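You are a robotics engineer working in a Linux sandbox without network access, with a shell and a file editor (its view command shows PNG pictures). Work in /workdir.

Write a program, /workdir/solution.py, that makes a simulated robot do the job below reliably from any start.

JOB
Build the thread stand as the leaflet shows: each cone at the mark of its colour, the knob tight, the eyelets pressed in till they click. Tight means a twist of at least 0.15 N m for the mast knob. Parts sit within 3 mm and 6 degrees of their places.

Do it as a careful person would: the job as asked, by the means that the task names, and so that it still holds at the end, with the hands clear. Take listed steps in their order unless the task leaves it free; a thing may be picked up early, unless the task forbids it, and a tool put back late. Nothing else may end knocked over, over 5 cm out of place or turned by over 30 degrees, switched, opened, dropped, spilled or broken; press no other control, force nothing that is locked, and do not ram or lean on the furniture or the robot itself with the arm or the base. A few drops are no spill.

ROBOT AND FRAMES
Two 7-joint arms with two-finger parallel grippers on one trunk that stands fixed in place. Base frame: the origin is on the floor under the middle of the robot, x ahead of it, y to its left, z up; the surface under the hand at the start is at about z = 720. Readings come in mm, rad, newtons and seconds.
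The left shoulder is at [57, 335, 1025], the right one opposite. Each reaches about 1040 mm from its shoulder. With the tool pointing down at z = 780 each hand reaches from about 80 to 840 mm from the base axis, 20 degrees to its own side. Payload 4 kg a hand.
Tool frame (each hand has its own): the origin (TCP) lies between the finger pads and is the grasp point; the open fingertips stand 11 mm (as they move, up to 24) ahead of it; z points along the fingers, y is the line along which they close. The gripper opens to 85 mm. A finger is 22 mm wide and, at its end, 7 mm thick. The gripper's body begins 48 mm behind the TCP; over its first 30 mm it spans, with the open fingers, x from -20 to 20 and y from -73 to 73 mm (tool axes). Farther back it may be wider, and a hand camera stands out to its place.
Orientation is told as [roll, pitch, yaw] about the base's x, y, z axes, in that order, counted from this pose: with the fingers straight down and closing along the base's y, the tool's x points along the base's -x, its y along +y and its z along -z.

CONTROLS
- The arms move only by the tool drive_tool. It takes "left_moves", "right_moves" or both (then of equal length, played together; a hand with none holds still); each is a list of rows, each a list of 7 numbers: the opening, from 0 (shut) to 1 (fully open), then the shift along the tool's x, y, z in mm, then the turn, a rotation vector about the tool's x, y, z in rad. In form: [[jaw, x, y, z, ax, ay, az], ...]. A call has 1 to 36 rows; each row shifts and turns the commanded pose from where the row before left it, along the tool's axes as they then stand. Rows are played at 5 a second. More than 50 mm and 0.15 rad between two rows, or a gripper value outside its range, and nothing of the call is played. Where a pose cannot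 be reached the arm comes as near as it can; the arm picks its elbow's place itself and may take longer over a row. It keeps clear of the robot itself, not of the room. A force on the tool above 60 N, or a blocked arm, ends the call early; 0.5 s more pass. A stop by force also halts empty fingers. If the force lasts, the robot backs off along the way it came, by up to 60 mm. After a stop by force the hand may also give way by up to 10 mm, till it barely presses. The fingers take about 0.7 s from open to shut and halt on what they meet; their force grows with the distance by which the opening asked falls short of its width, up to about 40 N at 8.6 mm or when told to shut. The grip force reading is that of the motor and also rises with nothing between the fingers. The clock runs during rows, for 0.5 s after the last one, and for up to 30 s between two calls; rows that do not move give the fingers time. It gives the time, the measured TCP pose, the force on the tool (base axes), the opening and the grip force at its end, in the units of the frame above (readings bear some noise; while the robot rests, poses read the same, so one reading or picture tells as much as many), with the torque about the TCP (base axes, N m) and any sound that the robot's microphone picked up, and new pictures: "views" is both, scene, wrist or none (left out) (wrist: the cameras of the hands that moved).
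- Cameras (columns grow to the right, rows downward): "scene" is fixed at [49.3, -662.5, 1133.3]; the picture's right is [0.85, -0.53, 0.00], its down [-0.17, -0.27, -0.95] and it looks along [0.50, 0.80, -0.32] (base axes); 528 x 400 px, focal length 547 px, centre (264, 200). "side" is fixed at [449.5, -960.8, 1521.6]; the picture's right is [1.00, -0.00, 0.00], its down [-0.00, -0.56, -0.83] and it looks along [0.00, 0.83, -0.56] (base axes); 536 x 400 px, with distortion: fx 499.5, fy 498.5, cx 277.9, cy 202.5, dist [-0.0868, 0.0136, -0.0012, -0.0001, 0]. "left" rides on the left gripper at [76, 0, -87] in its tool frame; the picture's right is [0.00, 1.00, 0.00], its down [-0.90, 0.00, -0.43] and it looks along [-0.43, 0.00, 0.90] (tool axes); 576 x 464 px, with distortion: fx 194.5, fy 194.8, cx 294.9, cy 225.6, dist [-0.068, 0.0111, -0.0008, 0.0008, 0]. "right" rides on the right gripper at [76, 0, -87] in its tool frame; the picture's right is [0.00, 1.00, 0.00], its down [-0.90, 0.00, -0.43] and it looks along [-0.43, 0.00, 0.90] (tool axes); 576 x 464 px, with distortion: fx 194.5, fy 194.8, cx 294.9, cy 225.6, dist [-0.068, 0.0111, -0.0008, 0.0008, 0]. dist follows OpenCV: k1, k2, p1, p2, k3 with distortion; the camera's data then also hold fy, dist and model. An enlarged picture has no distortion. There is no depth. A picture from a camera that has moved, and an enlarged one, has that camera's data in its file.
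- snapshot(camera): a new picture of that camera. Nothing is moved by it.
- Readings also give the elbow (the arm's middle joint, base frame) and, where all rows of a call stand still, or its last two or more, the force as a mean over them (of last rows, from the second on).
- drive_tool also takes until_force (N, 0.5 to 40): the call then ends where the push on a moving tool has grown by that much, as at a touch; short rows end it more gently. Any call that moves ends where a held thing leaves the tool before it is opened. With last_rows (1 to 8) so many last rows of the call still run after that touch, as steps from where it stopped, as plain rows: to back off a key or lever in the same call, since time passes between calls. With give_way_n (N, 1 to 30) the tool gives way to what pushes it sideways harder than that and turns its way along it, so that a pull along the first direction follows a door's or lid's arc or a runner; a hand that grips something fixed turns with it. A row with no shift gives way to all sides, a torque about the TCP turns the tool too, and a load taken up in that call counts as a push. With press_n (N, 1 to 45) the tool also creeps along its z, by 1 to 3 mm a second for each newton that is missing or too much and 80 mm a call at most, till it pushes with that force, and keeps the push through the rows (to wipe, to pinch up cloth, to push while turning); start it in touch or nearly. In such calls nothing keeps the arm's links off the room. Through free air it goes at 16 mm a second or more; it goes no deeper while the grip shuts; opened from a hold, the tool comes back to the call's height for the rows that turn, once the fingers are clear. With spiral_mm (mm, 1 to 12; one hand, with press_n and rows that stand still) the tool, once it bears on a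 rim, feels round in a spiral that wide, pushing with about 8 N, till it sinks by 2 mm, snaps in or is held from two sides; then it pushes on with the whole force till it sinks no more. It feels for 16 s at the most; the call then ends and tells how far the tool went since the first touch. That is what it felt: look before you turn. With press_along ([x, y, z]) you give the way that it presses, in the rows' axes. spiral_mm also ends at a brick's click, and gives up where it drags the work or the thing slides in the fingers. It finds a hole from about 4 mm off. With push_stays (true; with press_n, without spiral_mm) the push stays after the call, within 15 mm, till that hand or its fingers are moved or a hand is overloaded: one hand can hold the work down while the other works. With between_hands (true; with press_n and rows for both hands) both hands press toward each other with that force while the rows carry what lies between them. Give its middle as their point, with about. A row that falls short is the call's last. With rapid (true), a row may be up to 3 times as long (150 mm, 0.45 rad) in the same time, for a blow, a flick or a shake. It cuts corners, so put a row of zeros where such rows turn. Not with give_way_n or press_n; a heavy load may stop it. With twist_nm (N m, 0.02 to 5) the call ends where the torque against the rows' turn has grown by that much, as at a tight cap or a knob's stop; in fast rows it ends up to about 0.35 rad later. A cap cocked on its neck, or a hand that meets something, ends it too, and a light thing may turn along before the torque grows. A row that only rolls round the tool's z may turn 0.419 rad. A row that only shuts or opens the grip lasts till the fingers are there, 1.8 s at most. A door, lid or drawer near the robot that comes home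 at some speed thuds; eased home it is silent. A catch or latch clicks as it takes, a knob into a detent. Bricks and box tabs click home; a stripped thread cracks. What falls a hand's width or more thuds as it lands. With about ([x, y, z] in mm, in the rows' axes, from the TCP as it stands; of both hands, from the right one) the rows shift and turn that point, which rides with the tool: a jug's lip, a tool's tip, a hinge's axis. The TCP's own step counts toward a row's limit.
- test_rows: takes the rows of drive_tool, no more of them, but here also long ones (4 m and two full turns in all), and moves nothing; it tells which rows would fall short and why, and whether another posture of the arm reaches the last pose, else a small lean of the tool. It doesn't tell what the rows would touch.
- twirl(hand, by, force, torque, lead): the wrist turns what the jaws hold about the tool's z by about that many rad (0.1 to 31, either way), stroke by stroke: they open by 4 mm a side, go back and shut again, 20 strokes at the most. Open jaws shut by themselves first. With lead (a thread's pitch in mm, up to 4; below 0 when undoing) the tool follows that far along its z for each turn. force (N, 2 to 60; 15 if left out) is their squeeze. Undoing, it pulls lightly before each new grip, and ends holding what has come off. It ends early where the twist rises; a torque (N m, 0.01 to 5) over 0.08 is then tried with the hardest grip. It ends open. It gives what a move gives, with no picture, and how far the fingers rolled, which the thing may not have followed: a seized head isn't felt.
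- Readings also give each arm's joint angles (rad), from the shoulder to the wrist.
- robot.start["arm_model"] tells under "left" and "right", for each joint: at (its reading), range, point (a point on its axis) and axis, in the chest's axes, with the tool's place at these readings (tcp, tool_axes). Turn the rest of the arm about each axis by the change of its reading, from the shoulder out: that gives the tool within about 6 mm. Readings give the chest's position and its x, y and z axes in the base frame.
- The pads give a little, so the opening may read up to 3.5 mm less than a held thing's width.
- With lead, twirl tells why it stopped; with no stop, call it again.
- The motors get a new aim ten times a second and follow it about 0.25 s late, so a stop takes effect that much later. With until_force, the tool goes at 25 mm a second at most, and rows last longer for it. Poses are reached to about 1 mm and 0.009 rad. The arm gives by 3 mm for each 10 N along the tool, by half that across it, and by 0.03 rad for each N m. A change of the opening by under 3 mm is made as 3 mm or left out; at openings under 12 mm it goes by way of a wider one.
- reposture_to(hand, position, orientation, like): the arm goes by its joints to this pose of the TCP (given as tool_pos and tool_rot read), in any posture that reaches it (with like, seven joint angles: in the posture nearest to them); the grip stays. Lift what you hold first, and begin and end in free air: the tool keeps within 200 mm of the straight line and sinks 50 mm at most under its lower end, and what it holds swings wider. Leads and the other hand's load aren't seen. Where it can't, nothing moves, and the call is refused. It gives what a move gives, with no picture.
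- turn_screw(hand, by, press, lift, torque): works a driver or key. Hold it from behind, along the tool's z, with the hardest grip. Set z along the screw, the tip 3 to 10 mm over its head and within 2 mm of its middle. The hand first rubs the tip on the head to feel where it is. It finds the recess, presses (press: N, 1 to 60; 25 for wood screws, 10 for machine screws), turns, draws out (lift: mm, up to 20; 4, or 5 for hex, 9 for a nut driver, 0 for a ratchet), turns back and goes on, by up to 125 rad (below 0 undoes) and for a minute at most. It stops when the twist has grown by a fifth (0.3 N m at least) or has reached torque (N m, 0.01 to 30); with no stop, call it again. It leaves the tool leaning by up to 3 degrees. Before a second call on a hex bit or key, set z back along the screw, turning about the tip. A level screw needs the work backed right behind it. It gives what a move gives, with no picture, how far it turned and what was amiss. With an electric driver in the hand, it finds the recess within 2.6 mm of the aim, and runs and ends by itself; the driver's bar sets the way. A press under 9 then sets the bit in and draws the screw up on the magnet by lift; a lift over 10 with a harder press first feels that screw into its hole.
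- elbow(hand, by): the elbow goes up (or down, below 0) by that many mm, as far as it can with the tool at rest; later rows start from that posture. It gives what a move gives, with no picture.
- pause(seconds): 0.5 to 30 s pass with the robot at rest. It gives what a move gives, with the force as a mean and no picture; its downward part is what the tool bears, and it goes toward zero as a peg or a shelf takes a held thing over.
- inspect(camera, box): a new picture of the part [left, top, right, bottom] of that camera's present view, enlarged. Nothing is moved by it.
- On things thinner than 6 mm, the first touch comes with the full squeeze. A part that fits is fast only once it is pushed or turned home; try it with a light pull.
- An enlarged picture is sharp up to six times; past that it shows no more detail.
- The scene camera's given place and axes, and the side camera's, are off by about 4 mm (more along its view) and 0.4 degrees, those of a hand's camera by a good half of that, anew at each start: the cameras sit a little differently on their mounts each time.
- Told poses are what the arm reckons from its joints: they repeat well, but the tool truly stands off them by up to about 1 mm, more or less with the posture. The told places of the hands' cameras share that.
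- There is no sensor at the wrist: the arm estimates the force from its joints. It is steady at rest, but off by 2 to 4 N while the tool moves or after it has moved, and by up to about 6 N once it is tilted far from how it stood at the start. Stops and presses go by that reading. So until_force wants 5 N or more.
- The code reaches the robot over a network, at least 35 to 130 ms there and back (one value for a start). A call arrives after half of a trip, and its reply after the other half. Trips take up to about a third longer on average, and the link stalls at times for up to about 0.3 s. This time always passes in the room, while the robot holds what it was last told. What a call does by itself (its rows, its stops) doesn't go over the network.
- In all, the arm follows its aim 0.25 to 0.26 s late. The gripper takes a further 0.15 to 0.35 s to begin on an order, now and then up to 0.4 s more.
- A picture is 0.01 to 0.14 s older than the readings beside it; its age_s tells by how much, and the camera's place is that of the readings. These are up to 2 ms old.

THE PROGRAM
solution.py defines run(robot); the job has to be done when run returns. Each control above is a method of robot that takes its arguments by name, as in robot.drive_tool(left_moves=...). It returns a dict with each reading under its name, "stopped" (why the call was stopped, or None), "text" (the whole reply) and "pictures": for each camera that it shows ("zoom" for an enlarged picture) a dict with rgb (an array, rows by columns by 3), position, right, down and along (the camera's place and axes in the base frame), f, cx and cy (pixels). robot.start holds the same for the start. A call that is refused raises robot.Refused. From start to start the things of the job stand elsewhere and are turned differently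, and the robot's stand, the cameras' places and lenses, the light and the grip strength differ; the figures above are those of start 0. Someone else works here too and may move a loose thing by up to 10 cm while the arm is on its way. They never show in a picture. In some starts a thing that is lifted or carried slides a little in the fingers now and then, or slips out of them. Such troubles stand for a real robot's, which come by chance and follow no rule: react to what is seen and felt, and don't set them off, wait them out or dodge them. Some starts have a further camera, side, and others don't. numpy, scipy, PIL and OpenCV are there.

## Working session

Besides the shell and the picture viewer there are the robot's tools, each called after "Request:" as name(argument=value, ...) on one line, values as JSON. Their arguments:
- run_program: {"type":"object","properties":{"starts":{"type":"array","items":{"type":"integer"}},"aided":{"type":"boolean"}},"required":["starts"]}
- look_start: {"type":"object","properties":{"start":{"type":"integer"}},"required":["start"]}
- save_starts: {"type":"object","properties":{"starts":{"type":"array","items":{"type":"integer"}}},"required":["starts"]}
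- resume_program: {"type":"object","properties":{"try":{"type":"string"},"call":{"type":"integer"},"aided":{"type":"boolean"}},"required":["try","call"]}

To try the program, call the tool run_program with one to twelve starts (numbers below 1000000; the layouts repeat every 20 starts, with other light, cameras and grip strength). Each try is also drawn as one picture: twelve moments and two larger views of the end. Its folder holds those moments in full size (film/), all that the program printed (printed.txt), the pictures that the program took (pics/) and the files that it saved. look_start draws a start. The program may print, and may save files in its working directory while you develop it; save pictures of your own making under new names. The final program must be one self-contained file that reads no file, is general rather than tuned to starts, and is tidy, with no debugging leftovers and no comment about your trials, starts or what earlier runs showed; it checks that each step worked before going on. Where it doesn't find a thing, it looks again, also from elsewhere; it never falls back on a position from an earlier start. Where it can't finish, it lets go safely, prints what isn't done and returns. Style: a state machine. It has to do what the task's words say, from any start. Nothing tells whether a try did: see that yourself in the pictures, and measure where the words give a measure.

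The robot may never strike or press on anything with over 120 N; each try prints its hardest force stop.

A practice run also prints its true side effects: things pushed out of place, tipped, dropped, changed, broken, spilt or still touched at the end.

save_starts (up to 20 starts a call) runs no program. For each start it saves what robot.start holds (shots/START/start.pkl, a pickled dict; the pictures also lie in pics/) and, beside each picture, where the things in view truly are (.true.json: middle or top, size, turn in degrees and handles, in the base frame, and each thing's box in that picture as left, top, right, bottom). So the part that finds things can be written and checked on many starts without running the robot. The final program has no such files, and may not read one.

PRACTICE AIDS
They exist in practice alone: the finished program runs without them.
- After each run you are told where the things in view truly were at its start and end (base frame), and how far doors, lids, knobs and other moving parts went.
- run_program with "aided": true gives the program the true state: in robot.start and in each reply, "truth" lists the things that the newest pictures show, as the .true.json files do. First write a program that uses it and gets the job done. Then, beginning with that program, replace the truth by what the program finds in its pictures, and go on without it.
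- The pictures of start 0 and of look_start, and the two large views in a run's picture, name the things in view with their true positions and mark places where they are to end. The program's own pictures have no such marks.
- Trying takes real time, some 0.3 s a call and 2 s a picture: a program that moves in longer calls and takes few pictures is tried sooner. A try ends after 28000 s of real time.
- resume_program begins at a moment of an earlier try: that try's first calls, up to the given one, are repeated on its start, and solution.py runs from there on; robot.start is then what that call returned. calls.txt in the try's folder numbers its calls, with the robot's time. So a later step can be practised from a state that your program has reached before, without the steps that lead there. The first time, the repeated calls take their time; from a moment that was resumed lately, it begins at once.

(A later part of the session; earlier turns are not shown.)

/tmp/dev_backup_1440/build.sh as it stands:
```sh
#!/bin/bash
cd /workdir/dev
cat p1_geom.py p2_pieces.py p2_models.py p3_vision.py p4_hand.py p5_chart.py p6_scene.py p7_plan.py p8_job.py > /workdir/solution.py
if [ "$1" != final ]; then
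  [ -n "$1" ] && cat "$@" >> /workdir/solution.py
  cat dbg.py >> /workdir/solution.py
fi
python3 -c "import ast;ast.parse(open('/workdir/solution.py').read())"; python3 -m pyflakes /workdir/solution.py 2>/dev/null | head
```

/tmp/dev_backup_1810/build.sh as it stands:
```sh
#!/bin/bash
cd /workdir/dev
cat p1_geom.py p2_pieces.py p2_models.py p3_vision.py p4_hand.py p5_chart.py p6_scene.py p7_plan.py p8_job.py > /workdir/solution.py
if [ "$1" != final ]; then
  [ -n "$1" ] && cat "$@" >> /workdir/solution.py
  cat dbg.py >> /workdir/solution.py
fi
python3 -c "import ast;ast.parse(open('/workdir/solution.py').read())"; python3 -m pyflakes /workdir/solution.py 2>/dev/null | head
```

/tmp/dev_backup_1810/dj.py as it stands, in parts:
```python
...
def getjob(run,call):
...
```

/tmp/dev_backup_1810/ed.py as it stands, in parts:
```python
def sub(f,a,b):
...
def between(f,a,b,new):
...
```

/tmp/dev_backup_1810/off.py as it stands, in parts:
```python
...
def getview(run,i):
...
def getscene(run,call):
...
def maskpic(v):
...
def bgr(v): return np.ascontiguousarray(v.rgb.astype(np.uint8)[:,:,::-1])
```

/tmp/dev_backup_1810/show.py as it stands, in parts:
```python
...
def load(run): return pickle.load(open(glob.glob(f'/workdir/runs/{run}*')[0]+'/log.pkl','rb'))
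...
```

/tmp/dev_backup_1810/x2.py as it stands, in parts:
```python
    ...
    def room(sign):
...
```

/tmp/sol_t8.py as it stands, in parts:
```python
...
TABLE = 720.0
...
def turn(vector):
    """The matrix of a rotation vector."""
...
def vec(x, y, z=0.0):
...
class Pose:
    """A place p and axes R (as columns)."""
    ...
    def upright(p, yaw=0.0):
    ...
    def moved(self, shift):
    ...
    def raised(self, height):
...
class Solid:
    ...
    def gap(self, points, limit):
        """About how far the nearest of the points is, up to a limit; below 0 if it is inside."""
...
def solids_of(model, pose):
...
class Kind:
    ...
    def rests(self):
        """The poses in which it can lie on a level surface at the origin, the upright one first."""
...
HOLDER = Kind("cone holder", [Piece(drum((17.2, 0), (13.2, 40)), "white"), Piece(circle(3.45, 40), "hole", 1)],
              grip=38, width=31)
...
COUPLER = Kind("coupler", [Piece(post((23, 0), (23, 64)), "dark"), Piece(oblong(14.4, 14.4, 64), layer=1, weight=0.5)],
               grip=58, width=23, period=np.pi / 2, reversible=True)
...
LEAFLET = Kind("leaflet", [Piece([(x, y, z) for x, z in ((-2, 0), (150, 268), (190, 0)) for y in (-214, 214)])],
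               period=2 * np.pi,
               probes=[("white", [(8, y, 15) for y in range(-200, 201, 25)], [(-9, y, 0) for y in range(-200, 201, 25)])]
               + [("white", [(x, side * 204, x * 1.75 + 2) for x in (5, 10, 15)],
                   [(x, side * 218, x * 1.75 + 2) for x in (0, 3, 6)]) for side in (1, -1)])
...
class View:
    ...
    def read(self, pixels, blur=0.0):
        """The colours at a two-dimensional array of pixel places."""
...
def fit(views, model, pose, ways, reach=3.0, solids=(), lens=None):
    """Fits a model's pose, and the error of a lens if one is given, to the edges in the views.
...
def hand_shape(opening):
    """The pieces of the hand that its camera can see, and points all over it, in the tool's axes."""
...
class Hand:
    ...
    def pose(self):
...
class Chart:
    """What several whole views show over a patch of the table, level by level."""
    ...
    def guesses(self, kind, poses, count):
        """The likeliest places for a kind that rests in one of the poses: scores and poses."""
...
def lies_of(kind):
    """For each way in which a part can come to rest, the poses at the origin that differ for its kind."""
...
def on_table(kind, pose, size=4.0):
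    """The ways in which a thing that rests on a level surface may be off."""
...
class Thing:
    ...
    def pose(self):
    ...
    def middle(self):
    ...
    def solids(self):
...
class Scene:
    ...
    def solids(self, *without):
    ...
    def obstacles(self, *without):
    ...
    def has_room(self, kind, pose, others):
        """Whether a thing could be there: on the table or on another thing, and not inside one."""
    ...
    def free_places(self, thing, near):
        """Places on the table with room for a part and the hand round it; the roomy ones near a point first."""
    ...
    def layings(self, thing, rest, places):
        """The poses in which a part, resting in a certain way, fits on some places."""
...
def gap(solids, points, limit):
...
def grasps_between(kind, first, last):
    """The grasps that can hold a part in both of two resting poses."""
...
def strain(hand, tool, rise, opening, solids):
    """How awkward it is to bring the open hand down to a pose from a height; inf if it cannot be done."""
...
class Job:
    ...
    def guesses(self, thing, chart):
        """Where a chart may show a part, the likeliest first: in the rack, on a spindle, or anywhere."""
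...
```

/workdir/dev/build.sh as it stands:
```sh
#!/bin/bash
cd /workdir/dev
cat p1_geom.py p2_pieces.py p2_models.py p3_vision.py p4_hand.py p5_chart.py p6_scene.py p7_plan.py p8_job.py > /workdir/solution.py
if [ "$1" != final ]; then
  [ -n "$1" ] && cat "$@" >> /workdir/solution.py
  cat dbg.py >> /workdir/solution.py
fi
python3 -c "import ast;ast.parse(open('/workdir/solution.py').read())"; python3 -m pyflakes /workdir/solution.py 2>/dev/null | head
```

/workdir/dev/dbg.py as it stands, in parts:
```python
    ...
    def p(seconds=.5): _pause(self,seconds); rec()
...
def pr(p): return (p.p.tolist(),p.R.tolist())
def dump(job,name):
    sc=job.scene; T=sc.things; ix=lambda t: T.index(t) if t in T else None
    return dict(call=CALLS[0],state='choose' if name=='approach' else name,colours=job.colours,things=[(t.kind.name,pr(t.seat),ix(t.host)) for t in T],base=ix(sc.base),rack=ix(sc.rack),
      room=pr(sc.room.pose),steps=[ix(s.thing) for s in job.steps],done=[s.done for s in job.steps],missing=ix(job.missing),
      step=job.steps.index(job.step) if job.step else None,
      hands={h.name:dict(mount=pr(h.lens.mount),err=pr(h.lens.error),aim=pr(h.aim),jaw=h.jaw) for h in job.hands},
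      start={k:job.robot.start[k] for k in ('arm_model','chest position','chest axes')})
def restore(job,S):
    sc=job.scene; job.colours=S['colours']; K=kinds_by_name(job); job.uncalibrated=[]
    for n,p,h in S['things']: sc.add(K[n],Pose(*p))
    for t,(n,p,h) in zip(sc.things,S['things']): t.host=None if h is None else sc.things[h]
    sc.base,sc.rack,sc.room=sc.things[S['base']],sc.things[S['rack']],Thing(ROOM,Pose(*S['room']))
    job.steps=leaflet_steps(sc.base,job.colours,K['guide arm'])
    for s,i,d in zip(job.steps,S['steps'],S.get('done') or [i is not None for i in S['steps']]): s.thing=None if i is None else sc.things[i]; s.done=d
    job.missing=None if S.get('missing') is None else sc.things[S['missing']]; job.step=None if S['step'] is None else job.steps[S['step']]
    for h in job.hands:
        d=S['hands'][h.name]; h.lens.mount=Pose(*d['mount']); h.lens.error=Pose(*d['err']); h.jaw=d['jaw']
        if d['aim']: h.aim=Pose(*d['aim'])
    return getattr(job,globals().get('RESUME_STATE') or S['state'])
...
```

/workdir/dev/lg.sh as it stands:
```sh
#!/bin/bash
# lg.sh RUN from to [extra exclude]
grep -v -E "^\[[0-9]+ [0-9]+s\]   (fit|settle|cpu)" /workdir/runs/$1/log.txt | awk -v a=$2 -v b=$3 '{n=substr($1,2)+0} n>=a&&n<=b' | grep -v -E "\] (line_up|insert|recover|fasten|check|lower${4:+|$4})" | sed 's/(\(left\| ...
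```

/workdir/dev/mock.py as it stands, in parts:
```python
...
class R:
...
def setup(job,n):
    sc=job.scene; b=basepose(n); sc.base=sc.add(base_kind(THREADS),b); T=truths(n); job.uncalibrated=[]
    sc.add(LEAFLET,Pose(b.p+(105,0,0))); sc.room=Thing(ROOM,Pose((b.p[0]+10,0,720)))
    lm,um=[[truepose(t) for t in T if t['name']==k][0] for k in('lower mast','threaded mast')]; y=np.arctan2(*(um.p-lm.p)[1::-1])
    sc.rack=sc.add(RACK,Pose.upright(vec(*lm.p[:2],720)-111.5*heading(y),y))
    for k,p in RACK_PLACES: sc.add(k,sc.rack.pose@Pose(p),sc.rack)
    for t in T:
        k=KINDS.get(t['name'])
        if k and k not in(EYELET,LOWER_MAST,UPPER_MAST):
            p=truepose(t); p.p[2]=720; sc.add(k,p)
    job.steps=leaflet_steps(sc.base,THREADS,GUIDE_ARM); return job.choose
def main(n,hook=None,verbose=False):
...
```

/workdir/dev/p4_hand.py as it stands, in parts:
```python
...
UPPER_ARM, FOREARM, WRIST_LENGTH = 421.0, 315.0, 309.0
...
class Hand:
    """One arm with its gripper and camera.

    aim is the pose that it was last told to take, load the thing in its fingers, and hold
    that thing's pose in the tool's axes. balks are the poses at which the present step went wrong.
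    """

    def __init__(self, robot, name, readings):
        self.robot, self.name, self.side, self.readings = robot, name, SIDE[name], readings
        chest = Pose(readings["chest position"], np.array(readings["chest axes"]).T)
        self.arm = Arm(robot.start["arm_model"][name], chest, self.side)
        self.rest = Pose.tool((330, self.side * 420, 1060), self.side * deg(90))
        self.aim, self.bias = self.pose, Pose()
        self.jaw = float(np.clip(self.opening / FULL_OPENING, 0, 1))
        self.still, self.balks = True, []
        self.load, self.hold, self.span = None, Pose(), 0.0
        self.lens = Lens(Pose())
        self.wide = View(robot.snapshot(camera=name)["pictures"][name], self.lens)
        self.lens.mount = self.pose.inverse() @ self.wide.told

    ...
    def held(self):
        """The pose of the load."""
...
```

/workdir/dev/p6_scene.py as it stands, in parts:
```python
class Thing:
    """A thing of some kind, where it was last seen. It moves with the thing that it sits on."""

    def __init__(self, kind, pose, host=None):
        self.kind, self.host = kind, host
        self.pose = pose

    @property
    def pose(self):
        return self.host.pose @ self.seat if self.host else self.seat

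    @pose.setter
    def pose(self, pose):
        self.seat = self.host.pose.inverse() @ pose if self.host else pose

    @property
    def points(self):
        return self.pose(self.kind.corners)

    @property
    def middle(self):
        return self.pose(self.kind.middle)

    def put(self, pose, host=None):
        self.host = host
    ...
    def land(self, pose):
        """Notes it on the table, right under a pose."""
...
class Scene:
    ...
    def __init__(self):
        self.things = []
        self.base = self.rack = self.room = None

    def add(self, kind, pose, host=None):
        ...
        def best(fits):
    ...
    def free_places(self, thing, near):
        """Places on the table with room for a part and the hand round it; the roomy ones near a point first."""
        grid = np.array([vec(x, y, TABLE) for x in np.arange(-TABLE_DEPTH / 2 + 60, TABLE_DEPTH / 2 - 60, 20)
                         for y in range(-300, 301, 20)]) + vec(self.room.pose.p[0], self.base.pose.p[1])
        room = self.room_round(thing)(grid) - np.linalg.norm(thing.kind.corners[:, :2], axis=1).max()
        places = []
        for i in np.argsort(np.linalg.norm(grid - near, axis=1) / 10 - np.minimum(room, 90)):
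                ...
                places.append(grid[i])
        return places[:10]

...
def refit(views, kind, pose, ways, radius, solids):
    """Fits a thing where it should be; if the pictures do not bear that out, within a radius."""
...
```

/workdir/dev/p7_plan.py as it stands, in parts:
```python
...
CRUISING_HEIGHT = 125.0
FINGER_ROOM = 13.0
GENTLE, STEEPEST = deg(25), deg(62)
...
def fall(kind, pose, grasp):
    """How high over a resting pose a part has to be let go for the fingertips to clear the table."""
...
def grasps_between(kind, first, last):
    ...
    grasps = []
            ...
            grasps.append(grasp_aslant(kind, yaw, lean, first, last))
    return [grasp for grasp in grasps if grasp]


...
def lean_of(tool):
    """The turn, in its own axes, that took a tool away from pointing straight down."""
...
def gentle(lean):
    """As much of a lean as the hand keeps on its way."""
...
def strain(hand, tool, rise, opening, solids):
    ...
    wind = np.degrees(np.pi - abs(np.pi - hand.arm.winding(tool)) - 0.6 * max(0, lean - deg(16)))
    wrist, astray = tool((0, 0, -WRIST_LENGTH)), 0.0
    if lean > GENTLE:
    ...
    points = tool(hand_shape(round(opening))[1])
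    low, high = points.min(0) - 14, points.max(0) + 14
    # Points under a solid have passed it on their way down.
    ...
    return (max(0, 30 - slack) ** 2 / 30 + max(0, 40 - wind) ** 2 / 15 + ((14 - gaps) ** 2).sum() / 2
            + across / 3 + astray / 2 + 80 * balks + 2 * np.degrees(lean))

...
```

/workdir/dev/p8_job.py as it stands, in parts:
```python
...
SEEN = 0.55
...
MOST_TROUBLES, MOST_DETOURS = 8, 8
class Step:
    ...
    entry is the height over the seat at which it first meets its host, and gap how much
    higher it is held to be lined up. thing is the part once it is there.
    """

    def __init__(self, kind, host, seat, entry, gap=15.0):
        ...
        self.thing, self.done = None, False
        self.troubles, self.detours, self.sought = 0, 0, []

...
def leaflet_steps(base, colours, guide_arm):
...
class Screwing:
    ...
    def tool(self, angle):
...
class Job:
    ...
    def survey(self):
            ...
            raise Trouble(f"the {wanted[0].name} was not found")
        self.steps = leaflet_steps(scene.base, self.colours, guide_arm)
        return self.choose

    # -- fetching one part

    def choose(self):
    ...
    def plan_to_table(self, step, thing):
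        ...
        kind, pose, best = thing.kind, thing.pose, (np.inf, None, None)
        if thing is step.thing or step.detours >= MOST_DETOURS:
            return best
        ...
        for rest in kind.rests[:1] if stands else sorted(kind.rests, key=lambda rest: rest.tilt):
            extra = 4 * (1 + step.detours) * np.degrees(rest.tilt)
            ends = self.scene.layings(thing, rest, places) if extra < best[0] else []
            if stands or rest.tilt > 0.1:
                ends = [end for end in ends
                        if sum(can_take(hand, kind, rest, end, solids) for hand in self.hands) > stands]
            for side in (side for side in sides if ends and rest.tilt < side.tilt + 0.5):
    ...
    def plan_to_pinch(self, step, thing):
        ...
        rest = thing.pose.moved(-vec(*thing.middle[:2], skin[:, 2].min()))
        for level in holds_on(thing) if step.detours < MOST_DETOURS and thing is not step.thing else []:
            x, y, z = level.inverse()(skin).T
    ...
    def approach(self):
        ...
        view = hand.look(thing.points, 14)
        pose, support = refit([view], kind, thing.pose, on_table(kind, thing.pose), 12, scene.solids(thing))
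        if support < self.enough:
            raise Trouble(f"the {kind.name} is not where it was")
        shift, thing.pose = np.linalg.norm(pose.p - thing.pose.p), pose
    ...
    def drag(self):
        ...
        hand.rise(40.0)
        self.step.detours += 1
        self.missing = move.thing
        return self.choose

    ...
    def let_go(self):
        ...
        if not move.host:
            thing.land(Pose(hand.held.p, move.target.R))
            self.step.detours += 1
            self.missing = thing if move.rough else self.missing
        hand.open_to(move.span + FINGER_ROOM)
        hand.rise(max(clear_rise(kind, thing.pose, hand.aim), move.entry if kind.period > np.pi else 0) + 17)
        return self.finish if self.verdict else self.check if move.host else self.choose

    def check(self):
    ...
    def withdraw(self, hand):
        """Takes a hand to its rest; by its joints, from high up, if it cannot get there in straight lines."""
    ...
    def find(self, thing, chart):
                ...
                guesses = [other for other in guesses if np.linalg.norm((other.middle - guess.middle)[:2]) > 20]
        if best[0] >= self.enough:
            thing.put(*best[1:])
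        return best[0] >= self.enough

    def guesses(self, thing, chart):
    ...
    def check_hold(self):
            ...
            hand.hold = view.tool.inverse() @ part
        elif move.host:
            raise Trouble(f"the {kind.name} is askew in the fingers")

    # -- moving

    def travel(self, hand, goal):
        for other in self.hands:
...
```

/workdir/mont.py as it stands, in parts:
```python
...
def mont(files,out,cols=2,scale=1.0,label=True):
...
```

```bash
cd /workdir; awk '{n=substr($1,2)+0} n>=400&&n<=434' runs/022_start471/log.txt | grep -E "fit v|approach|STOP|TRUE" | cut -c1-140 | tail -22; cat dev/sv.py; cat dev/off.py dev/dj.py
```

```text
[400 659s] approach:cone holder left [352.09 222.21 746.04] yaw -120.0 tilt 144.3 -> [295.72 175.23 753.5 ] yaw 30.0 tilt 120.0
[404 669s]   fit v[76] sup 0.42 n 172 moved [2.96 1.16 0.  ] [0. 0. 1.]
[404 669s]   fit v[76] sup 0.42 n 172 moved [-1.31  1.16  0.  ] [-0.  -0.  -2.9]
[427 706s]   fit v[80, 81, 82] sup 0.25 n 427 moved [1.03 0.84 0.  ] [-0.   0.  -0.5]
[427 706s]   fit v[80, 81, 82] sup 0.81 n 427 moved [-0.23  0.44  0.  ] [-0.  -0.   0.7]
[427 706s]   fit v[80, 81, 82] sup 0.81 n 427 moved [-3.36  1.9   0.  ] [-0.  -0.  -9.2]
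[427 706s]   fit v[80, 81, 82] sup 0.80 n 427 moved [ 3.79 -2.73  0.  ] [ 0.   0.  10.7]
[427 706s]   fit v[80, 81, 82] sup 0.25 n 426 moved [ 1.24 -0.17  0.  ] [-0.   0.  -0.7]
[427 706s] approach:cone holder left [354.42 222.89 744.41] yaw 60.7 tilt 129.3 -> [339.67 199.74 754.32] yaw 60.0 tilt 135.0
[431 716s]   fit v[83] sup 1.00 n 140 moved [-0.29  0.23  0.  ] [-0.  -0.  -0.1]
[432 716s]   fit v[84] sup 0.89 n 137 moved [-0.56  0.44  0.  ] [0. 0. 0.]
[433 716s]   STOP stopped in row 11 (left hand): the force on the tool changed by as much as was asked; the commanded pose now l F [1.4, -1.
# usage: sv.py run cols scale idx...
import sys,pickle,glob,cv2,numpy as np
sys.path.insert(0,'/workdir'); from mont import mont
L=pickle.load(open(glob.glob(f'/workdir/runs/{sys.argv[1]}')[0]+'/log.pkl','rb')); out=[]
for a in sys.argv[4:]:
    e=L[int(a.rstrip('r'))]; im=np.ascontiguousarray(cv2.imdecode(np.frombuffer(e['pic']['rgb'],np.uint8),1)[:,:,::-1])
    if not a.endswith('r'):
      for f,c in zip(e['fits'][::-1],[(255,0,255),(0,255,0),(255,255,0)]):
        for u in f['px']: cv2.circle(im,tuple(np.round(u*16).astype(int)),12,c,-1,cv2.LINE_AA,4)
    cv2.putText(im,f"{a} {e['tag']} "+' '.join(f"{f['support']:.2f}" for f in e['fits'][-3:]),(3,16),0,.55,(0,255,0),1); out.append(im)
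mont(out,'/tmp/m.png',int(sys.argv[2]),float(sys.argv[3]))
# offline helpers: views and scenes from a run's log
import sys,pickle,glob,time
sys.path.insert(0,'/workdir'); from mont import mont
exec(''.join(open(f'/workdir/dev/{f}.py').read() for f in 'p1_geom p2_pieces p2_models p3_vision p4_hand p5_chart p6_scene p7_plan p8_job'.split()))
np.set_printoptions(suppress=True,linewidth=200,precision=2)
@functools.lru_cache
def load(run):
    d=glob.glob(f'/workdir/runs/{run}')[0]
    return pickle.load(open(d+'/log.pkl','rb')),pickle.load(open(d+'/saved.pkl','rb'))
def getview(run,i):
    e=load(run)[0][i]; p=dict(e['pic']); p['rgb']=cv2.imdecode(np.frombuffer(p['rgb'],np.uint8),1)
    lens=Lens(Pose(*e['mount'])); lens.error=Pose(*e['err']); v=View(p,lens); v.hand_solids=solids_of(hand_shape(round(e['width']))[0],v.tool); v.index=i; return v
def getscene(run,call):
    S=load(run)[1][call]; sc=Scene(); K={k.name:k for k in [PAD,HOLDER,*CONES.values(),LOWER_MAST,COUPLER,UPPER_MAST,KNOB,EYELET,RACK,LEAFLET]}
    K['base']=base_kind(S['colours']); K['guide arm']=guide_arm_kind(S['colours'])
    for n,p,h in S['things']: sc.add(K[n],Pose(*p))
    for t,(n,p,h) in zip(sc.things,S['things']): t.host=None if h is None else sc.things[h]
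    sc.base,sc.rack,sc.room=sc.things[S['base']],sc.things[S['rack']],Thing(ROOM,Pose(*S['room']))
    return sc,S,K
PAL=dict(metal=(90,90,90),grey=(140,140,140),dark=(60,0,60),white=(255,255,255),red=(0,0,255),yellow=(0,255,255),blue=(255,0,0),green=(0,255,0),wood=(40,80,120))
def maskpic(v):
    im=np.zeros(v.rgb.shape,np.uint8)
    for c,m in sorted(zip(COLOURS,colour_masks(v)),key=lambda e:e[0]!='wood'): im[m>0.5]=PAL[c]
    return im
def bgr(v): return np.ascontiguousarray(v.rgb.astype(np.uint8)[:,:,::-1])
# a logged state in the mock: getjob(run, call)
import sys
exec(open('/workdir/dev/mock.py').read().split("if __name__")[0])
_d=open('/workdir/dev/dbg.py').read()
exec(_d[_d.index('def kinds_by_name'):_d.index('def pr(')]); exec(_d[_d.index('def restore'):_d.index('RESUME=globals')])
def ps(p): return f"{p.p} yaw {np.degrees(p.yaw):.0f} tilt {np.degrees(p.tilt):.0f}"
def getjob(run,call):
    S=pickle.load(open(f'/workdir/runs/{run}/saved.pkl','rb'))[call]; r=R(int(run.split('start')[1])%20); job=Job(r); r.job=job
    S=dict(S,steps=[],done=[],step=None); restore(job,S)
    for h in job.hands: h.aim=h.pose; h.follow([h.rest])
    return job
```

```bash
cd /workdir/dev; python3 sv.py 022_start471 3 0.7 76 77 80 83 84 82
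```

```text
(no output)
```

View /tmp/m.png

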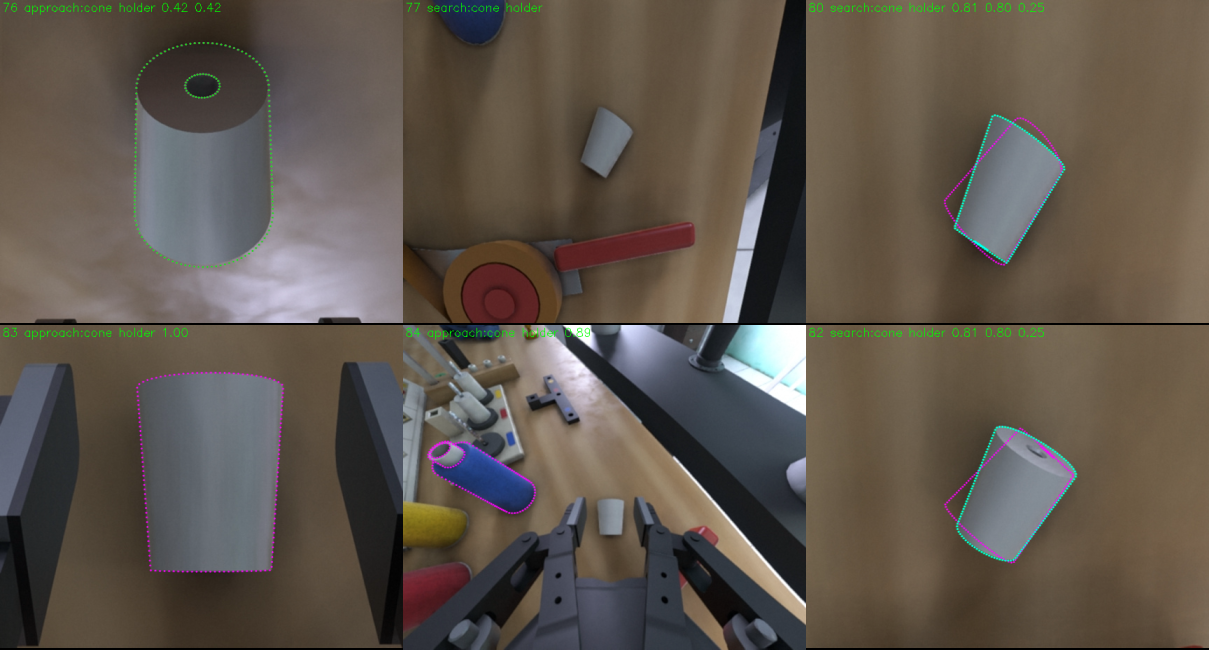

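```bash
cd /workdir; dev/lg.sh 022_start449 590 1700 "  spot|carry|grip|choose" | grep -v "^[0-9]* TRUE mast coupler \[[0-9]*, -\?[0-9]*, \(7[4-9]\|8\)" | head -70
```

```text
592 TRUE mast coupler [632, -37, 731] tilt 90 yaw 37.0 [720, 743]
592 HEARD heard: thud
592 DROP coupler row 9 [ 605.27 -121.19 889.6 ] yaw -54.2 tilt 0.2 None
594 SHORT at [ 604.5 -120.4 947.8] yaw -54.3 tilt 179.6 for [595.19 58.47 947.28] yaw -1.0 tilt 179.9 d 272.2 J [0.038, 0.848, -0.759, 1.079, 0.548, 1
594 TROUBLE Dropped the part left the fingers
598 search:coupler 
655 TROUBLE Trouble the coupler was not found
659 search:coupler 
707 TROUBLE Trouble the coupler was not found
711 search:coupler 
768 TROUBLE Trouble the coupler was not found
772 search:coupler 
838 TROUBLE Trouble the coupler was not found
842 search:coupler 
908 TROUBLE Trouble the coupler was not found
912 search:coupler 
960 TROUBLE Trouble the coupler was not found
964 search:coupler 
1012 TROUBLE Trouble the coupler was not found
1016 search:coupler 
1084 approach:coupler left [386.18 115.52 746.33] yaw 105.0 tilt 180.0 -> [386.18 115.52 746.33] yaw 105.0 tilt 180.0
1094 TRUE guide arm [432, 51, 730] tilt 0 yaw -75.0 [720, 740]
1096 TRUE guide arm [432, 51, 814] tilt 0 yaw -75.0 [803, 824]
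1096 set_down:coupler 
1098 TRUE guide arm [422, 195, 765] tilt 0 yaw -75.0 [755, 775]
1101 TRUE guide arm [422, 195, 743] tilt 0 yaw -75.0 [733, 754]
1103 TRUE guide arm [423, 195, 739] tilt 0 yaw -75.0 [728, 749]
1103 let_go:coupler w 23.9 F [ 0. -0.9 0.6] hold [-13.28 -3.77 20.9 ] inseat [-2.52 0.54 0.91] yaw 0.0 tilt 0.3
1104 TRUE guide arm [423, 196, 730] tilt 0 yaw -74.0 [720, 740]
1105 search:coupler 
1150 approach:coupler left [410.07 147.96 744.19] yaw 75.0 tilt 180.0 -> [410.07 147.96 744.19] yaw 75.0 tilt 180.0
1160 TRUE guide arm [447, 183, 730] tilt 0 yaw -105.0 [720, 741]
1162 TRUE guide arm [447, 183, 814] tilt 0 yaw -105.0 [804, 825]
1162 set_down:coupler 
1164 TRUE guide arm [433, 291, 762] tilt 5 yaw -105.0 [745, 779]
1167 TRUE guide arm [433, 291, 739] tilt 5 yaw -105.0 [722, 757]
1169 let_go:coupler w 23.9 F [ 0.2 -0.8 2.2] hold [-11.89 9.89 20.46] inseat [-1.22 -0.83 0.26] yaw -0.1 tilt 0.2
1170 TRUE guide arm [434, 290, 730] tilt 0 yaw -104.0 [720, 740]
1171 search:coupler 
1216 approach:coupler left [417.91 335.7 743.64] yaw 75.0 tilt 180.0 -> [417.91 335.7 743.64] yaw 75.0 tilt 180.0
1228 TRUE guide arm [435, 290, 813] tilt 0 yaw -105.0 [803, 823]
1228 set_down:coupler 
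1230 TRUE guide arm [469, 237, 766] tilt 1 yaw -105.0 [755, 777]
1233 TRUE guide arm [470, 238, 743] tilt 1 yaw -104.0 [731, 754]
1237 TRUE guide arm [469, 238, 739] tilt 1 yaw -104.0 [728, 750]
1237 let_go:coupler w 23.9 F [ 0. -0.6 1.9] hold [-49.92 -1.09 22.68] inseat [-1.93 -0.14 -0. ] yaw 0.1 tilt 0.1
1238 TRUE guide arm [469, 239, 730] tilt 0 yaw -105.0 [720, 740]
1239 search:coupler 
1284 approach:coupler left [432.18 204.57 743.54] yaw 75.0 tilt 180.0 -> [432.18 204.57 743.54] yaw 75.0 tilt 180.0
1296 TRUE guide arm [470, 239, 813] tilt 0 yaw -105.0 [803, 823]
1296 set_down:coupler 
1298 TRUE guide arm [499, 330, 766] tilt 0 yaw -105.0 [756, 776]
1301 TRUE guide arm [500, 330, 743] tilt 1 yaw -105.0 [731, 754]
1305 TRUE guide arm [498, 331, 739] tilt 1 yaw -105.0 [727, 750]
1305 let_go:coupler w 23.9 F [-0.1 -1.7 0.8] hold [-14.35 -0.64 20.63] inseat [-2.53 0.21 0.26] yaw -0.1 tilt 0.1
1306 TRUE guide arm [498, 331, 730] tilt 0 yaw -105.0 [720, 740]
1307 search:coupler 
1343 approach:coupler left [460.98 296.39 743.94] yaw 75.0 tilt 180.0 -> [460.98 296.39 743.94] yaw 75.0 tilt 180.0
1355 TRUE guide arm [499, 330, 814] tilt 0 yaw -105.0 [804, 824]
1355 set_down:coupler 
1357 TRUE guide arm [440, 289, 766] tilt 0 yaw -105.0 [756, 776]
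1360 TRUE guide arm [439, 289, 740] tilt 1 yaw -105.0 [729, 752]
1364 TRUE guide arm [439, 290, 737] tilt 1 yaw -106.0 [726, 749]
1364 let_go:coupler w 23.9 F [ 0.3 -0.3 1.7] hold [-13.75 -0.57 19.05] inseat [-1.97 -0.1 -0.17] yaw 0.0 tilt 0.5
1365 TRUE guide arm [440, 290, 730] tilt 0 yaw -105.0 [720, 740]
1366 search:coupler 
1402 approach:coupler left [424.96 335.18 743.19] yaw -105.0 tilt 180.0 -> [424.96 335.18 743.19] yaw -105.0 tilt 180.0
1415 TRUE guide arm [441, 290, 813] tilt 0 yaw -104.0 [803, 823]
1415 set_down:coupler 
1417 TRUE guide arm [410, 236, 765] tilt 0 yaw -105.0 [755, 775]
```

```bash
cd /workdir; awk '{n=substr($1,2)+0} n>=594&&n<=656' runs/022_start449/log.txt | grep -E "fit v|spot" | awk '{ if ($3=="spot") print; else {k=$4$5$6; if (!(k in s) || $8>s[k]) {s[k]=$8; l[k]=$0}} } END {for (k in l) print l[k]}' | cut -c1-160; python3 - <<'EOF'
import pickle
L=pickle.load(open('/workdir/runs/022_start449/log.pkl','rb'))
print([(i,e['call']) for i,e in enumerate(L) if 594<=e['call']<=656])
EOF
```

```text
[627 1032s]   spot coupler ['0.44@[599. 450. 720.]t0']
[627 1032s]   spot coupler ['0.38@[388. 156. 732.]t90', '0.35@[393. -11. 732.]t90', '0.26@[357. -38. 732.]t90']
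[627 1032s]   spot coupler ['0.44@[395. -21. 746.]t90']
[646 1064s]   fit v[132, 133, 134] sup 0.45 n 344 moved [-0.49 -0.3   1.53] [ 0.5 -0.4  0.2]
[636 1046s]   fit v[129, 130, 131] sup 0.46 n 361 moved [-0.8  -0.49  4.08] [7.2 0.9 1.5]
[655 1079s]   fit v[135, 136, 137] sup 0.23 n 494 moved [ 0.46  1.3  -2.7 ] [-0.3 -0.3 -0.4]
[(120, 601), (121, 604), (122, 607), (123, 611), (124, 614), (125, 617), (126, 621), (127, 624), (128, 627), (129, 630), (130, 633), (131, 636), (132, 640), (133, 643), (134, 646), (135, 649), (136, 652), (137, 655)]
```

```bash
cd /workdir/dev; python3 sv.py 022_start449 3 0.75 120r 121r 122r 126r 127r 128r
```

```text
(no output)
```

View /tmp/m.png

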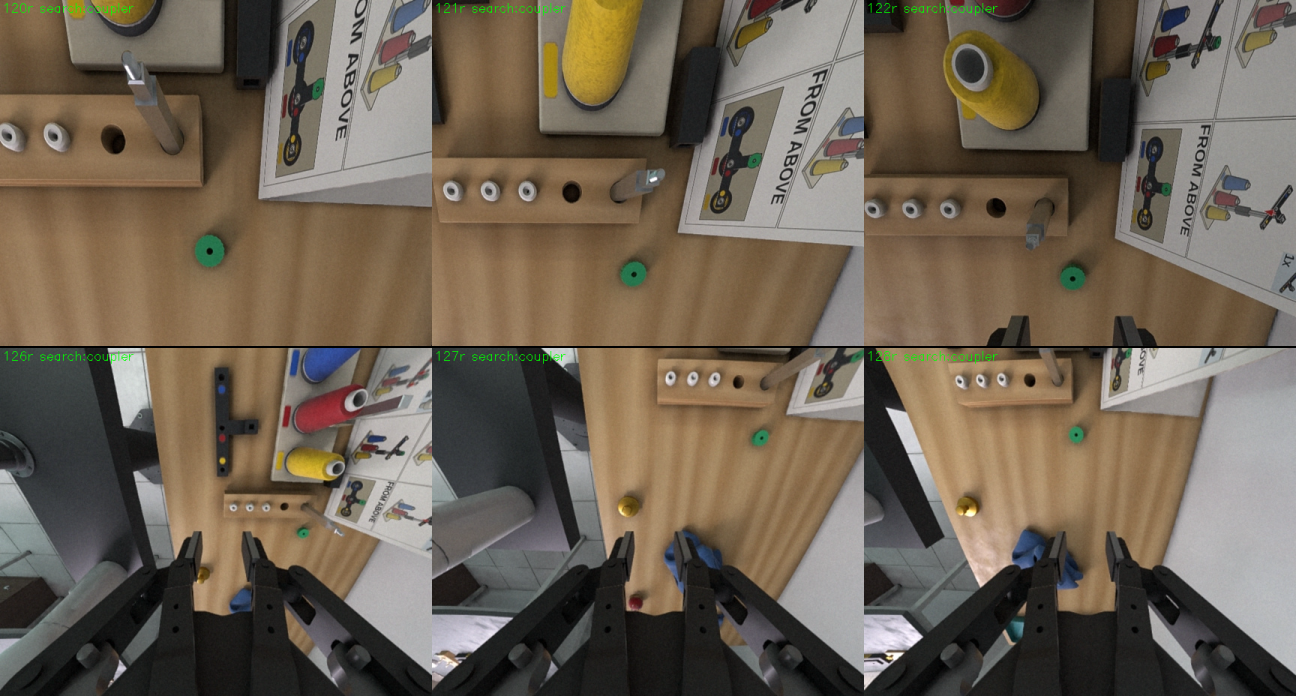

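```bash
cd /workdir/dev; cat > /tmp/a1.py <<'EOF'
exec(open('/workdir/dev/off.py').read())
run='022_start449'; sc,S,K=getscene(run,598); V=[getview(run,i) for i in (120,121,122)]
th=[t for t in sc.things if t.kind is COUPLER][0]; place=vec(*th.middle[:2],720)
ch=Chart(V,place-200,place+200)
print('leaflet',[ (t.pose.p,np.degrees(t.pose.yaw)) for t in sc.things if t.kind is LEAFLET],'base',sc.base.pose.p)
for poses in lies_of(COUPLER):
    for s,g in ch.guesses(COUPLER,poses,6):
        pts=g(COUPLER.skin); print(round(s,2),g(COUPLER.middle),round(np.degrees(g.tilt)),round(np.degrees(g.yaw)),sc.has_room(COUPLER,g,sc.solids(th)),gap(sc.solids(th),pts,1.0))
mont([bgr(v) for v in V]+[maskpic(v) for v in V],'/tmp/m.png',3,0.7)
EOF
python3 /tmp/a1.py
```

```text
leaflet [(array([647.74,  59.61, 720.  ]), np.float64(-1.4999999999999973))] base [541.84  59.98 720.  ]
0.33 [669.11 -78.19 752.  ] 0 -45 False -24.971775902006414
0.29 [513.11  -0.19 752.  ] 0 30 False -7.733464671937895
0.28 [ 519.11 -108.19  752.  ] 0 -15 False -12.799999999999955
0.28 [702.11  32.81 752.  ] 0 0 False -38.39999999999998
0.26 [684.11  11.81 752.  ] 0 0 False -28.56148514638295
0.26 [552.11  32.81 752.  ] 0 15 False -7.538077163712302
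0.3 [696.11 -66.19 731.5 ] 90 0 False -23.0
0.29 [420.11  47.81 731.5 ] 90 150 False -5.837570910918821
0.28 [669.11 -72.19 731.5 ] 90 130 False -23.0
0.27 [522.11  17.81 731.5 ] 90 60 False -6.899999999999977
0.26 [456.11  29.81 731.5 ] 90 160 False -6.804929448642088
0.26 [513.11 -15.19 731.5 ] 90 90 False -6.899999999999977
```

View /tmp/m.png

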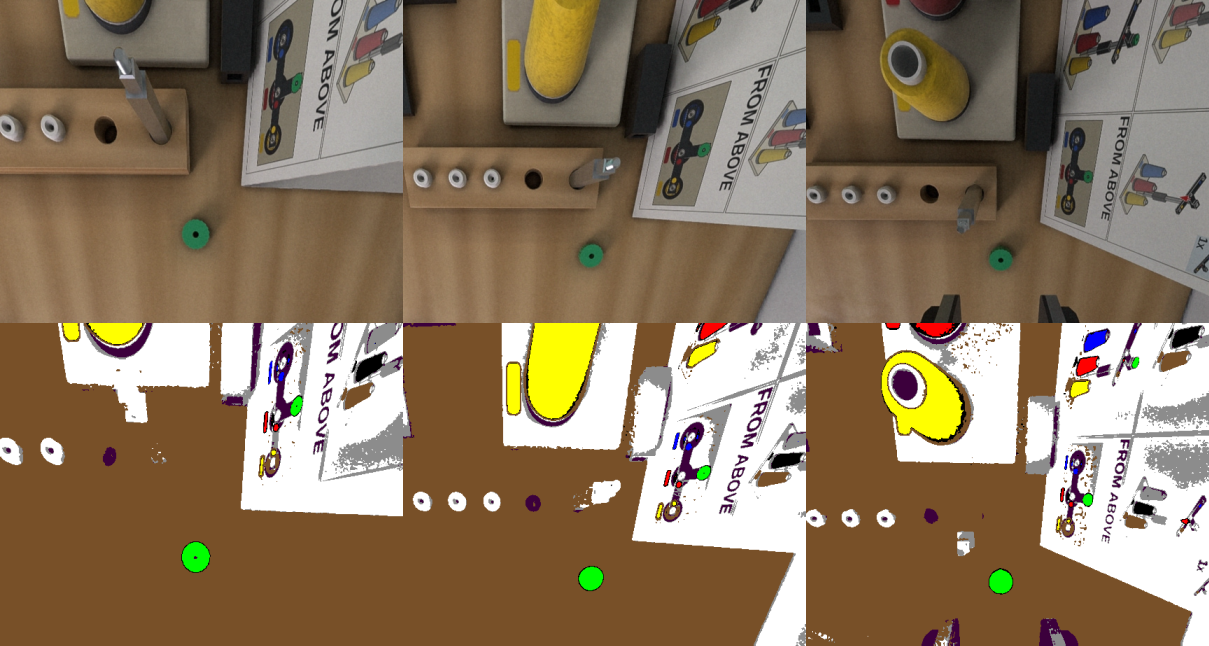

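```bash
cd /workdir/dev; ./build.sh final; cat > /tmp/a2.py <<'EOF'
exec(open('/workdir/dev/dj.py').read())
job=getjob('022_start427',342); sc=job.scene
th=[t for t in sc.things if t.kind is HOLDER and t.pose.tilt>1][0]; kind=HOLDER; solids=sc.obstacles(th); pose=th.pose
pose = pose @ Pose.upright((0, 0, 0), np.arctan2(pose.R[2, 1], pose.R[2, 0]))
starts = [pose @ same for same in kind.symmetries if abs((pose @ same).R[2, 1]) < 0.25]
sides={round(start.R[2, 0], 1): start for start in starts}.values()
places=sc.free_places(th,th.middle); print(np.array(places)[:,:2].round().tolist())
ends=sc.layings(th,kind.rests[0],places); print(len(ends),[ (round(np.degrees(r.tilt)),r.R[2].round(2)) for r in kind.rests])
for side in sides:
  print('side',side.R[2].round(2))
  for g in grasps_between(kind,side,kind.rests[0]):
    for h in job.hands:
        a=strain(h,side@g,60,44,solids); b=min(strain(h,e@g,40,44,solids) for e in ends)
        print(h.name,[round(np.degrees(np.pi-(p@g).tilt)) for p in(side,ends[0])],'yaw',round(np.degrees((side@g).yaw)),round(a) if a<1e9 else a,round(b) if b<1e9 else b,'body',round(gap(solids_of(kind.model,Pose()),g(hand_shape(44)[1]),1.),1))
for rest in kind.rests[1:]:
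  for g in grasps_between(kind,rest,kind.rests[0]):
    e=Pose.upright((262,-84,720),0)@rest
    print('rest',rest.R[2].round(2),e.R[:,2].round(2),[round(np.degrees(np.pi-(p@g).tilt)) for p in(rest,ends[0])],[strain(h,e@g,60,44,solids) for h in job.hands])
print(pose.R[:,2])
EOF
python3 /tmp/a2.py
```

```text
[[261.0, -223.0], [341.0, -243.0], [421.0, -243.0], [261.0, 257.0], [261.0, -83.0], [301.0, 317.0], [501.0, -243.0], [661.0, -243.0], [261.0, 97.0], [341.0, 257.0]]
120 [(0, array([0., 0., 1.])), (96, array([-1. ,  0. , -0.1])), (180, array([-0.,  0., -1.])), (96, array([ 1. ,  0. , -0.1]))]
side [ 1.   0.  -0.1]
left [51, 45] yaw -180 inf 94 body 1.0
right [51, 45] yaw -180 inf 94 body 1.0
left [36, 60] yaw -180 inf 120 body 1.0
right [36, 60] yaw -180 inf 120 body 1.0
left [36, 60] yaw 0 144 inf body 1.0
right [36, 60] yaw 0 145 inf body 1.0
left [51, 45] yaw 0 inf 94 body 1.0
right [51, 45] yaw 0 inf 94 body 1.0
side [-1.  -0.  -0.1]
left [36, 60] yaw 0 144 inf body 1.0
right [36, 60] yaw 0 145 inf body 1.0
left [51, 45] yaw 0 inf 94 body 1.0
right [51, 45] yaw 0 inf 94 body 1.0
left [51, 45] yaw -180 inf 94 body 1.0
right [51, 45] yaw -180 inf 94 body 1.0
left [36, 60] yaw -180 inf 120 body 1.0
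right [36, 60] yaw -180 inf 120 body 1.0
rest [-1.   0.  -0.1] [ 1.   0.  -0.1] [36, 60] [np.float64(145.25990225520493), np.float64(145.93596144379202)]
rest [-1.   0.  -0.1] [ 1.   0.  -0.1] [51, 45] [inf, inf]
rest [-1.   0.  -0.1] [ 1.   0.  -0.1] [51, 45] [inf, inf]
rest [-1.   0.  -0.1] [ 1.   0.  -0.1] [36, 60] [inf, inf]
rest [ 1.   0.  -0.1] [-1.   0.  -0.1] [51, 45] [inf, inf]
rest [ 1.   0.  -0.1] [-1.   0.  -0.1] [36, 60] [inf, inf]
rest [ 1.   0.  -0.1] [-1.   0.  -0.1] [36, 60] [inf, inf]
rest [ 1.   0.  -0.1] [-1.   0.  -0.1] [51, 45] [inf, inf]
[ 1.   0.  -0.1]
```

```bash
cd /workdir/dev; cp -r /workdir/dev /tmp/dev_backup_2000; cat > /tmp/a3.py <<'EOF'
exec(open('/workdir/dev/off.py').read())
run='022_start471'; L=load(run)[0]
for i,e in enumerate(L):
    if e['tag'].startswith('approach:cone holder') and e['fits'] and e['pic']['f']>300:
        v=getview(run,i); f=e['fits'][0]; p=Pose(*f['start']); w=on_table(HOLDER,p)
        off=p.moved(vec(25,10)); 
        print(i,round(f['support'],2),'shaded',round(fit([v],HOLDER.shaded,p,w,4.0)[1],2),'off',[round(fit([v],m,p.moved(d),w,4.0)[1],2) for d in (vec(25,10),vec(-20,15),vec(0,-30)) for m in (HOLDER.model,HOLDER.shaded)])
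EOF
python3 /tmp/a3.py; cat ed.py
```

```text
30 1.0 shaded 1.0 off [0.01, 0.14, 0.07, 0.12, 0.03, 0.11]
38 1.0 shaded 1.0 off [0.03, 0.06, 0.08, 0.15, 0.07, 0.14]
46 1.0 shaded 1.0 off [0.05, 0.06, 0.05, 0.13, 0.05, 0.08]
51 0.75 shaded 0.94 off [0.01, 0.08, 0.06, 0.09, 0.06, 0.07]
54 1.0 shaded 1.0 off [0.01, 0.06, 0.05, 0.06, 0.0, 0.03]
59 0.85 shaded 0.92 off [0.04, 0.25, 0.03, 0.17, 0.06, 0.34]
62 0.98 shaded 0.97 off [0.02, 0.1, 0.02, 0.07, 0.06, 0.1]
65 1.0 shaded 1.0 off [0.01, 0.07, 0.05, 0.09, 0.01, 0.04]
73 1.0 shaded 1.0 off [0.0, 0.04, 0.07, 0.08, 0.02, 0.13]
76 0.42 shaded 0.64 off [0.03, 0.05, 0.03, 0.05, 0.09, 0.11]
83 1.0 shaded 1.0 off [0.0, 0.05, 0.07, 0.22, 0.0, 0.02]
91 0.42 shaded 0.69 off [0.02, 0.04, 0.01, 0.03, 0.11, 0.1]
98 1.0 shaded 1.0 off [0.01, 0.03, 0.05, 0.1, 0.0, 0.02]
106 0.46 shaded 0.69 off [0.03, 0.05, 0.04, 0.02, 0.1, 0.11]
123 1.0 shaded 0.99 off [0.0, 0.03, 0.07, 0.22, 0.01, 0.02]
137 0.5 shaded 0.83 off [0.03, 0.06, 0.04, 0.02, 0.09, 0.11]
151 1.0 shaded 0.99 off [0.01, 0.03, 0.06, 0.18, 0.0, 0.02]
def sub(f,a,b):
    s=open('/workdir/dev/'+f).read(); assert s.count(a)==1,(f,s.count(a),a); open('/workdir/dev/'+f,'w').write(s.replace(a,b))
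def between(f,a,b,new):
    s=open('/workdir/dev/'+f).read(); assert s.count(a)==1,(f,s.count(a),a); i=s.index(a); j=s.index(b,i); open('/workdir/dev/'+f,'w').write(s[:i]+new+s[j:])
```

```bash
cd /workdir/dev; cat > /tmp/e1.py <<'EOF'
exec(open('/workdir/dev/ed.py').read())
# posture after a detour
sub('p8_job.py','''            thing.land(Pose(hand.held.p, move.target.R))
            self.step.detours += 1
''','''            thing.land(Pose(hand.held.p, move.target.R))
            self.step.detours.append(thing.middle)
''')
sub('p8_job.py','''        return self.finish if self.verdict else self.check if move.host else self.choose
''','''        if move.host:
            return self.check
        # A steep lean may leave the arm in a posture that does not reach the stand.
        self.withdraw(hand)
        return self.finish if self.verdict else self.choose
''')
sub('p8_job.py','''        self.step.detours += 1
        self.missing = move.thing
''','''        self.step.detours.append(move.thing.middle)
        self.missing = move.thing
''')
sub('p8_job.py','self.troubles, self.detours, self.sought = 0, 0, []','self.troubles, self.detours, self.sought = 0, [], []')
sub('p8_job.py','''    higher it is held to be lined up. thing is the part once it is there.
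''','''    higher it is held to be lined up. thing is the part once it is there, and detours are the
    places on the table where it was put on its way.
''')
sub('p8_job.py','''    @property
    def target(self):
        return self.host.thing.pose @ self.seat
''','''    @property
    def target(self):
        return self.host.thing.pose @ self.seat

    def may_detour(self, thing):
        return thing is not self.thing and len(self.detours) < MOST_DETOURS

    def is_new(self, place):
        return all(np.linalg.norm((place - earlier)[:2]) > 45 for earlier in self.detours)
''')
sub('p8_job.py','if thing is step.thing or step.detours >= MOST_DETOURS:','if not step.may_detour(thing):')
sub('p8_job.py','if step.detours < MOST_DETOURS and thing is not step.thing else []','if step.may_detour(thing) else []')
sub('p8_job.py','or step.detours >= MOST_DETOURS:','or not step.may_detour(thing):')
sub('p8_job.py','extra = 4 * (1 + step.detours) * np.degrees(rest.tilt)','extra = (4 + len(step.detours)) * np.degrees(rest.tilt)')
sub('p8_job.py','''                ends = [end for end in ends
                        if sum(''','''                ends = [end for end in ends if step.is_new(end(kind.middle))
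                        and sum(''')
# grasps that clear the table
sub('p7_plan.py','''    return [grasp for grasp in grasps if grasp]
''','''    body = hand_shape(round(kind.width + FINGER_ROOM))[1]
    body = body[body[:, 2] < -30]
    return [grasp for grasp in grasps if grasp and all(
        (pose @ grasp)(body)[:, 2].min() + fall(kind, pose, grasp) > pose(kind.corners)[:, 2].min() + 2
        for pose in (first, last))]
''')
# bounds
between('p7_plan.py','    wrist, astray = tool((0, 0, -WRIST_LENGTH)), 0.0','    low, high = points.min(0) - 14','''    points, astray = tool(hand_shape(round(opening))[1]), 0.0
    if lean > GENTLE:
        # The wrist keeps off the trunk and the other arm, and can straighten on its way up.
        wrist = tool((0, 0, -WRIST_LENGTH))
        eased = Pose.tool(tool.p, tool.yaw).raised(CRUISING_HEIGHT) @ Pose(R=turn(gentle(lean_of(tool))))
        slack = min(slack, wrist[0] - 210, hand.side * wrist[1] + 200, hand.arm.slack(eased))
        low_down = points[points[:, 2] < TABLE + 160, 1]
        astray = np.abs(low_down - np.clip(low_down, *hand.bounds)).max(initial=0)
    if slack < 0 or wind < 14:
        return np.inf
''')
sub('p7_plan.py','''+ across / 3 + astray / 2 + 80 * balks + 2 * np.degrees(lean))''','''+ across / 3 + 2 * astray + 80 * balks + (2 + 10 * balks) * np.degrees(lean))''')
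sub('p4_hand.py','''    that thing's pose in the tool's axes. balks are the poses at which the present step went wrong.
''','''    that thing's pose in the tool's axes. balks are the poses at which the present step went wrong,
    and bounds the least and most y between which the table bears no strange things.
''')
sub('p4_hand.py','self.still, self.balks = True, []','self.still, self.balks, self.bounds = True, [], (-np.inf, np.inf)')
sub('p6_scene.py','''        self.base = self.rack = self.room = None
''','''        self.base = self.rack = self.room = self.bounds = None
''')
sub('p6_scene.py','''                         for y in range(-300, 301, 20)]) + vec(self.room.pose.p[0], self.base.pose.p[1])
''','''                         for y in np.arange(self.bounds[0] + 50, self.bounds[1] - 50, 20)]) + vec(self.room.pose.p[0], 0)
''')
sub('p8_job.py','''        self.steps = leaflet_steps(scene.base, self.colours, guide_arm)
''','''        self.set_bounds()
        self.steps = leaflet_steps(scene.base, self.colours, guide_arm)
''')
sub('p8_job.py','''    # -- fetching one part
''','''    def set_bounds(self):
        """The stretch of the table over which the parts lie is taken to bear nothing else."""
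        across = np.concatenate([thing.points[:, 1] for thing in self.scene.things])
        for user in (self.scene, *self.hands):
            user.bounds = (across.min() - 20, across.max() + 20)

    # -- fetching one part
''')
# approach in bad light
sub('p8_job.py','''        pose, support = refit([view], kind, thing.pose, on_table(kind, thing.pose), 12, scene.solids(thing))
        if support < self.enough:
''','''        ways, solids = on_table(kind, thing.pose), scene.solids(thing)
        pose, support = refit([view], kind, thing.pose, ways, 12, solids)
        if support < self.enough:
            pose, support = fit([view], kind.shaded, thing.pose, ways, 4.0, solids)
        if support < self.enough:
''')
sub('p8_job.py','''        if best[0] >= self.enough:
            thing.put(*best[1:])
        return best[0] >= self.enough
''','''        if best[0] >= SEEN:
            thing.put(*best[1:])
        return best[0] >= SEEN
''')
sub('mock.py',"job.steps=leaflet_steps(","job.set_bounds(); job.steps=leaflet_steps(")
sub('dbg.py',"room=pr(sc.room.pose),","room=pr(sc.room.pose),bounds=sc.bounds,")
sub('dbg.py',"    job.steps=leaflet_steps(sc.base,job.colours,K['guide arm'])\n","    job.steps=leaflet_steps(sc.base,job.colours,K['guide arm']); job.set_bounds()\n    for u in (sc,*job.hands): u.bounds=S.get('bounds') or u.bounds\n")
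EOF
python3 /tmp/e1.py; ./build.sh final; python3 /tmp/a2.py | tail -22; nohup python3 t8.py 0 100 > /tmp/t8_all2.txt 2>&1 &
```

```text
[[261.0, -219.0], [321.0, -259.0], [401.0, -259.0], [261.0, 261.0], [261.0, -79.0], [321.0, 301.0], [481.0, -259.0], [701.0, -279.0], [361.0, -199.0], [261.0, 81.0]]
120 [(0, array([0., 0., 1.])), (96, array([-1. ,  0. , -0.1])), (180, array([-0.,  0., -1.])), (96, array([ 1. ,  0. , -0.1]))]
side [ 1.   0.  -0.1]
left [36, 60] yaw -180 inf 120 body 1.0
right [36, 60] yaw -180 inf 120 body 1.0
left [51, 45] yaw 0 inf 94 body 1.0
right [51, 45] yaw 0 inf 94 body 1.0
side [-1.  -0.  -0.1]
left [51, 45] yaw 0 inf 94 body 1.0
right [51, 45] yaw 0 inf 94 body 1.0
left [36, 60] yaw -180 inf 120 body 1.0
right [36, 60] yaw -180 inf 120 body 1.0
rest [-1.   0.  -0.1] [ 1.   0.  -0.1] [51, 45] [inf, inf]
rest [-1.   0.  -0.1] [ 1.   0.  -0.1] [36, 60] [inf, inf]
rest [ 1.   0.  -0.1] [-1.   0.  -0.1] [36, 60] [inf, inf]
rest [ 1.   0.  -0.1] [-1.   0.  -0.1] [51, 45] [inf, inf]
[ 1.   0.  -0.1]
```

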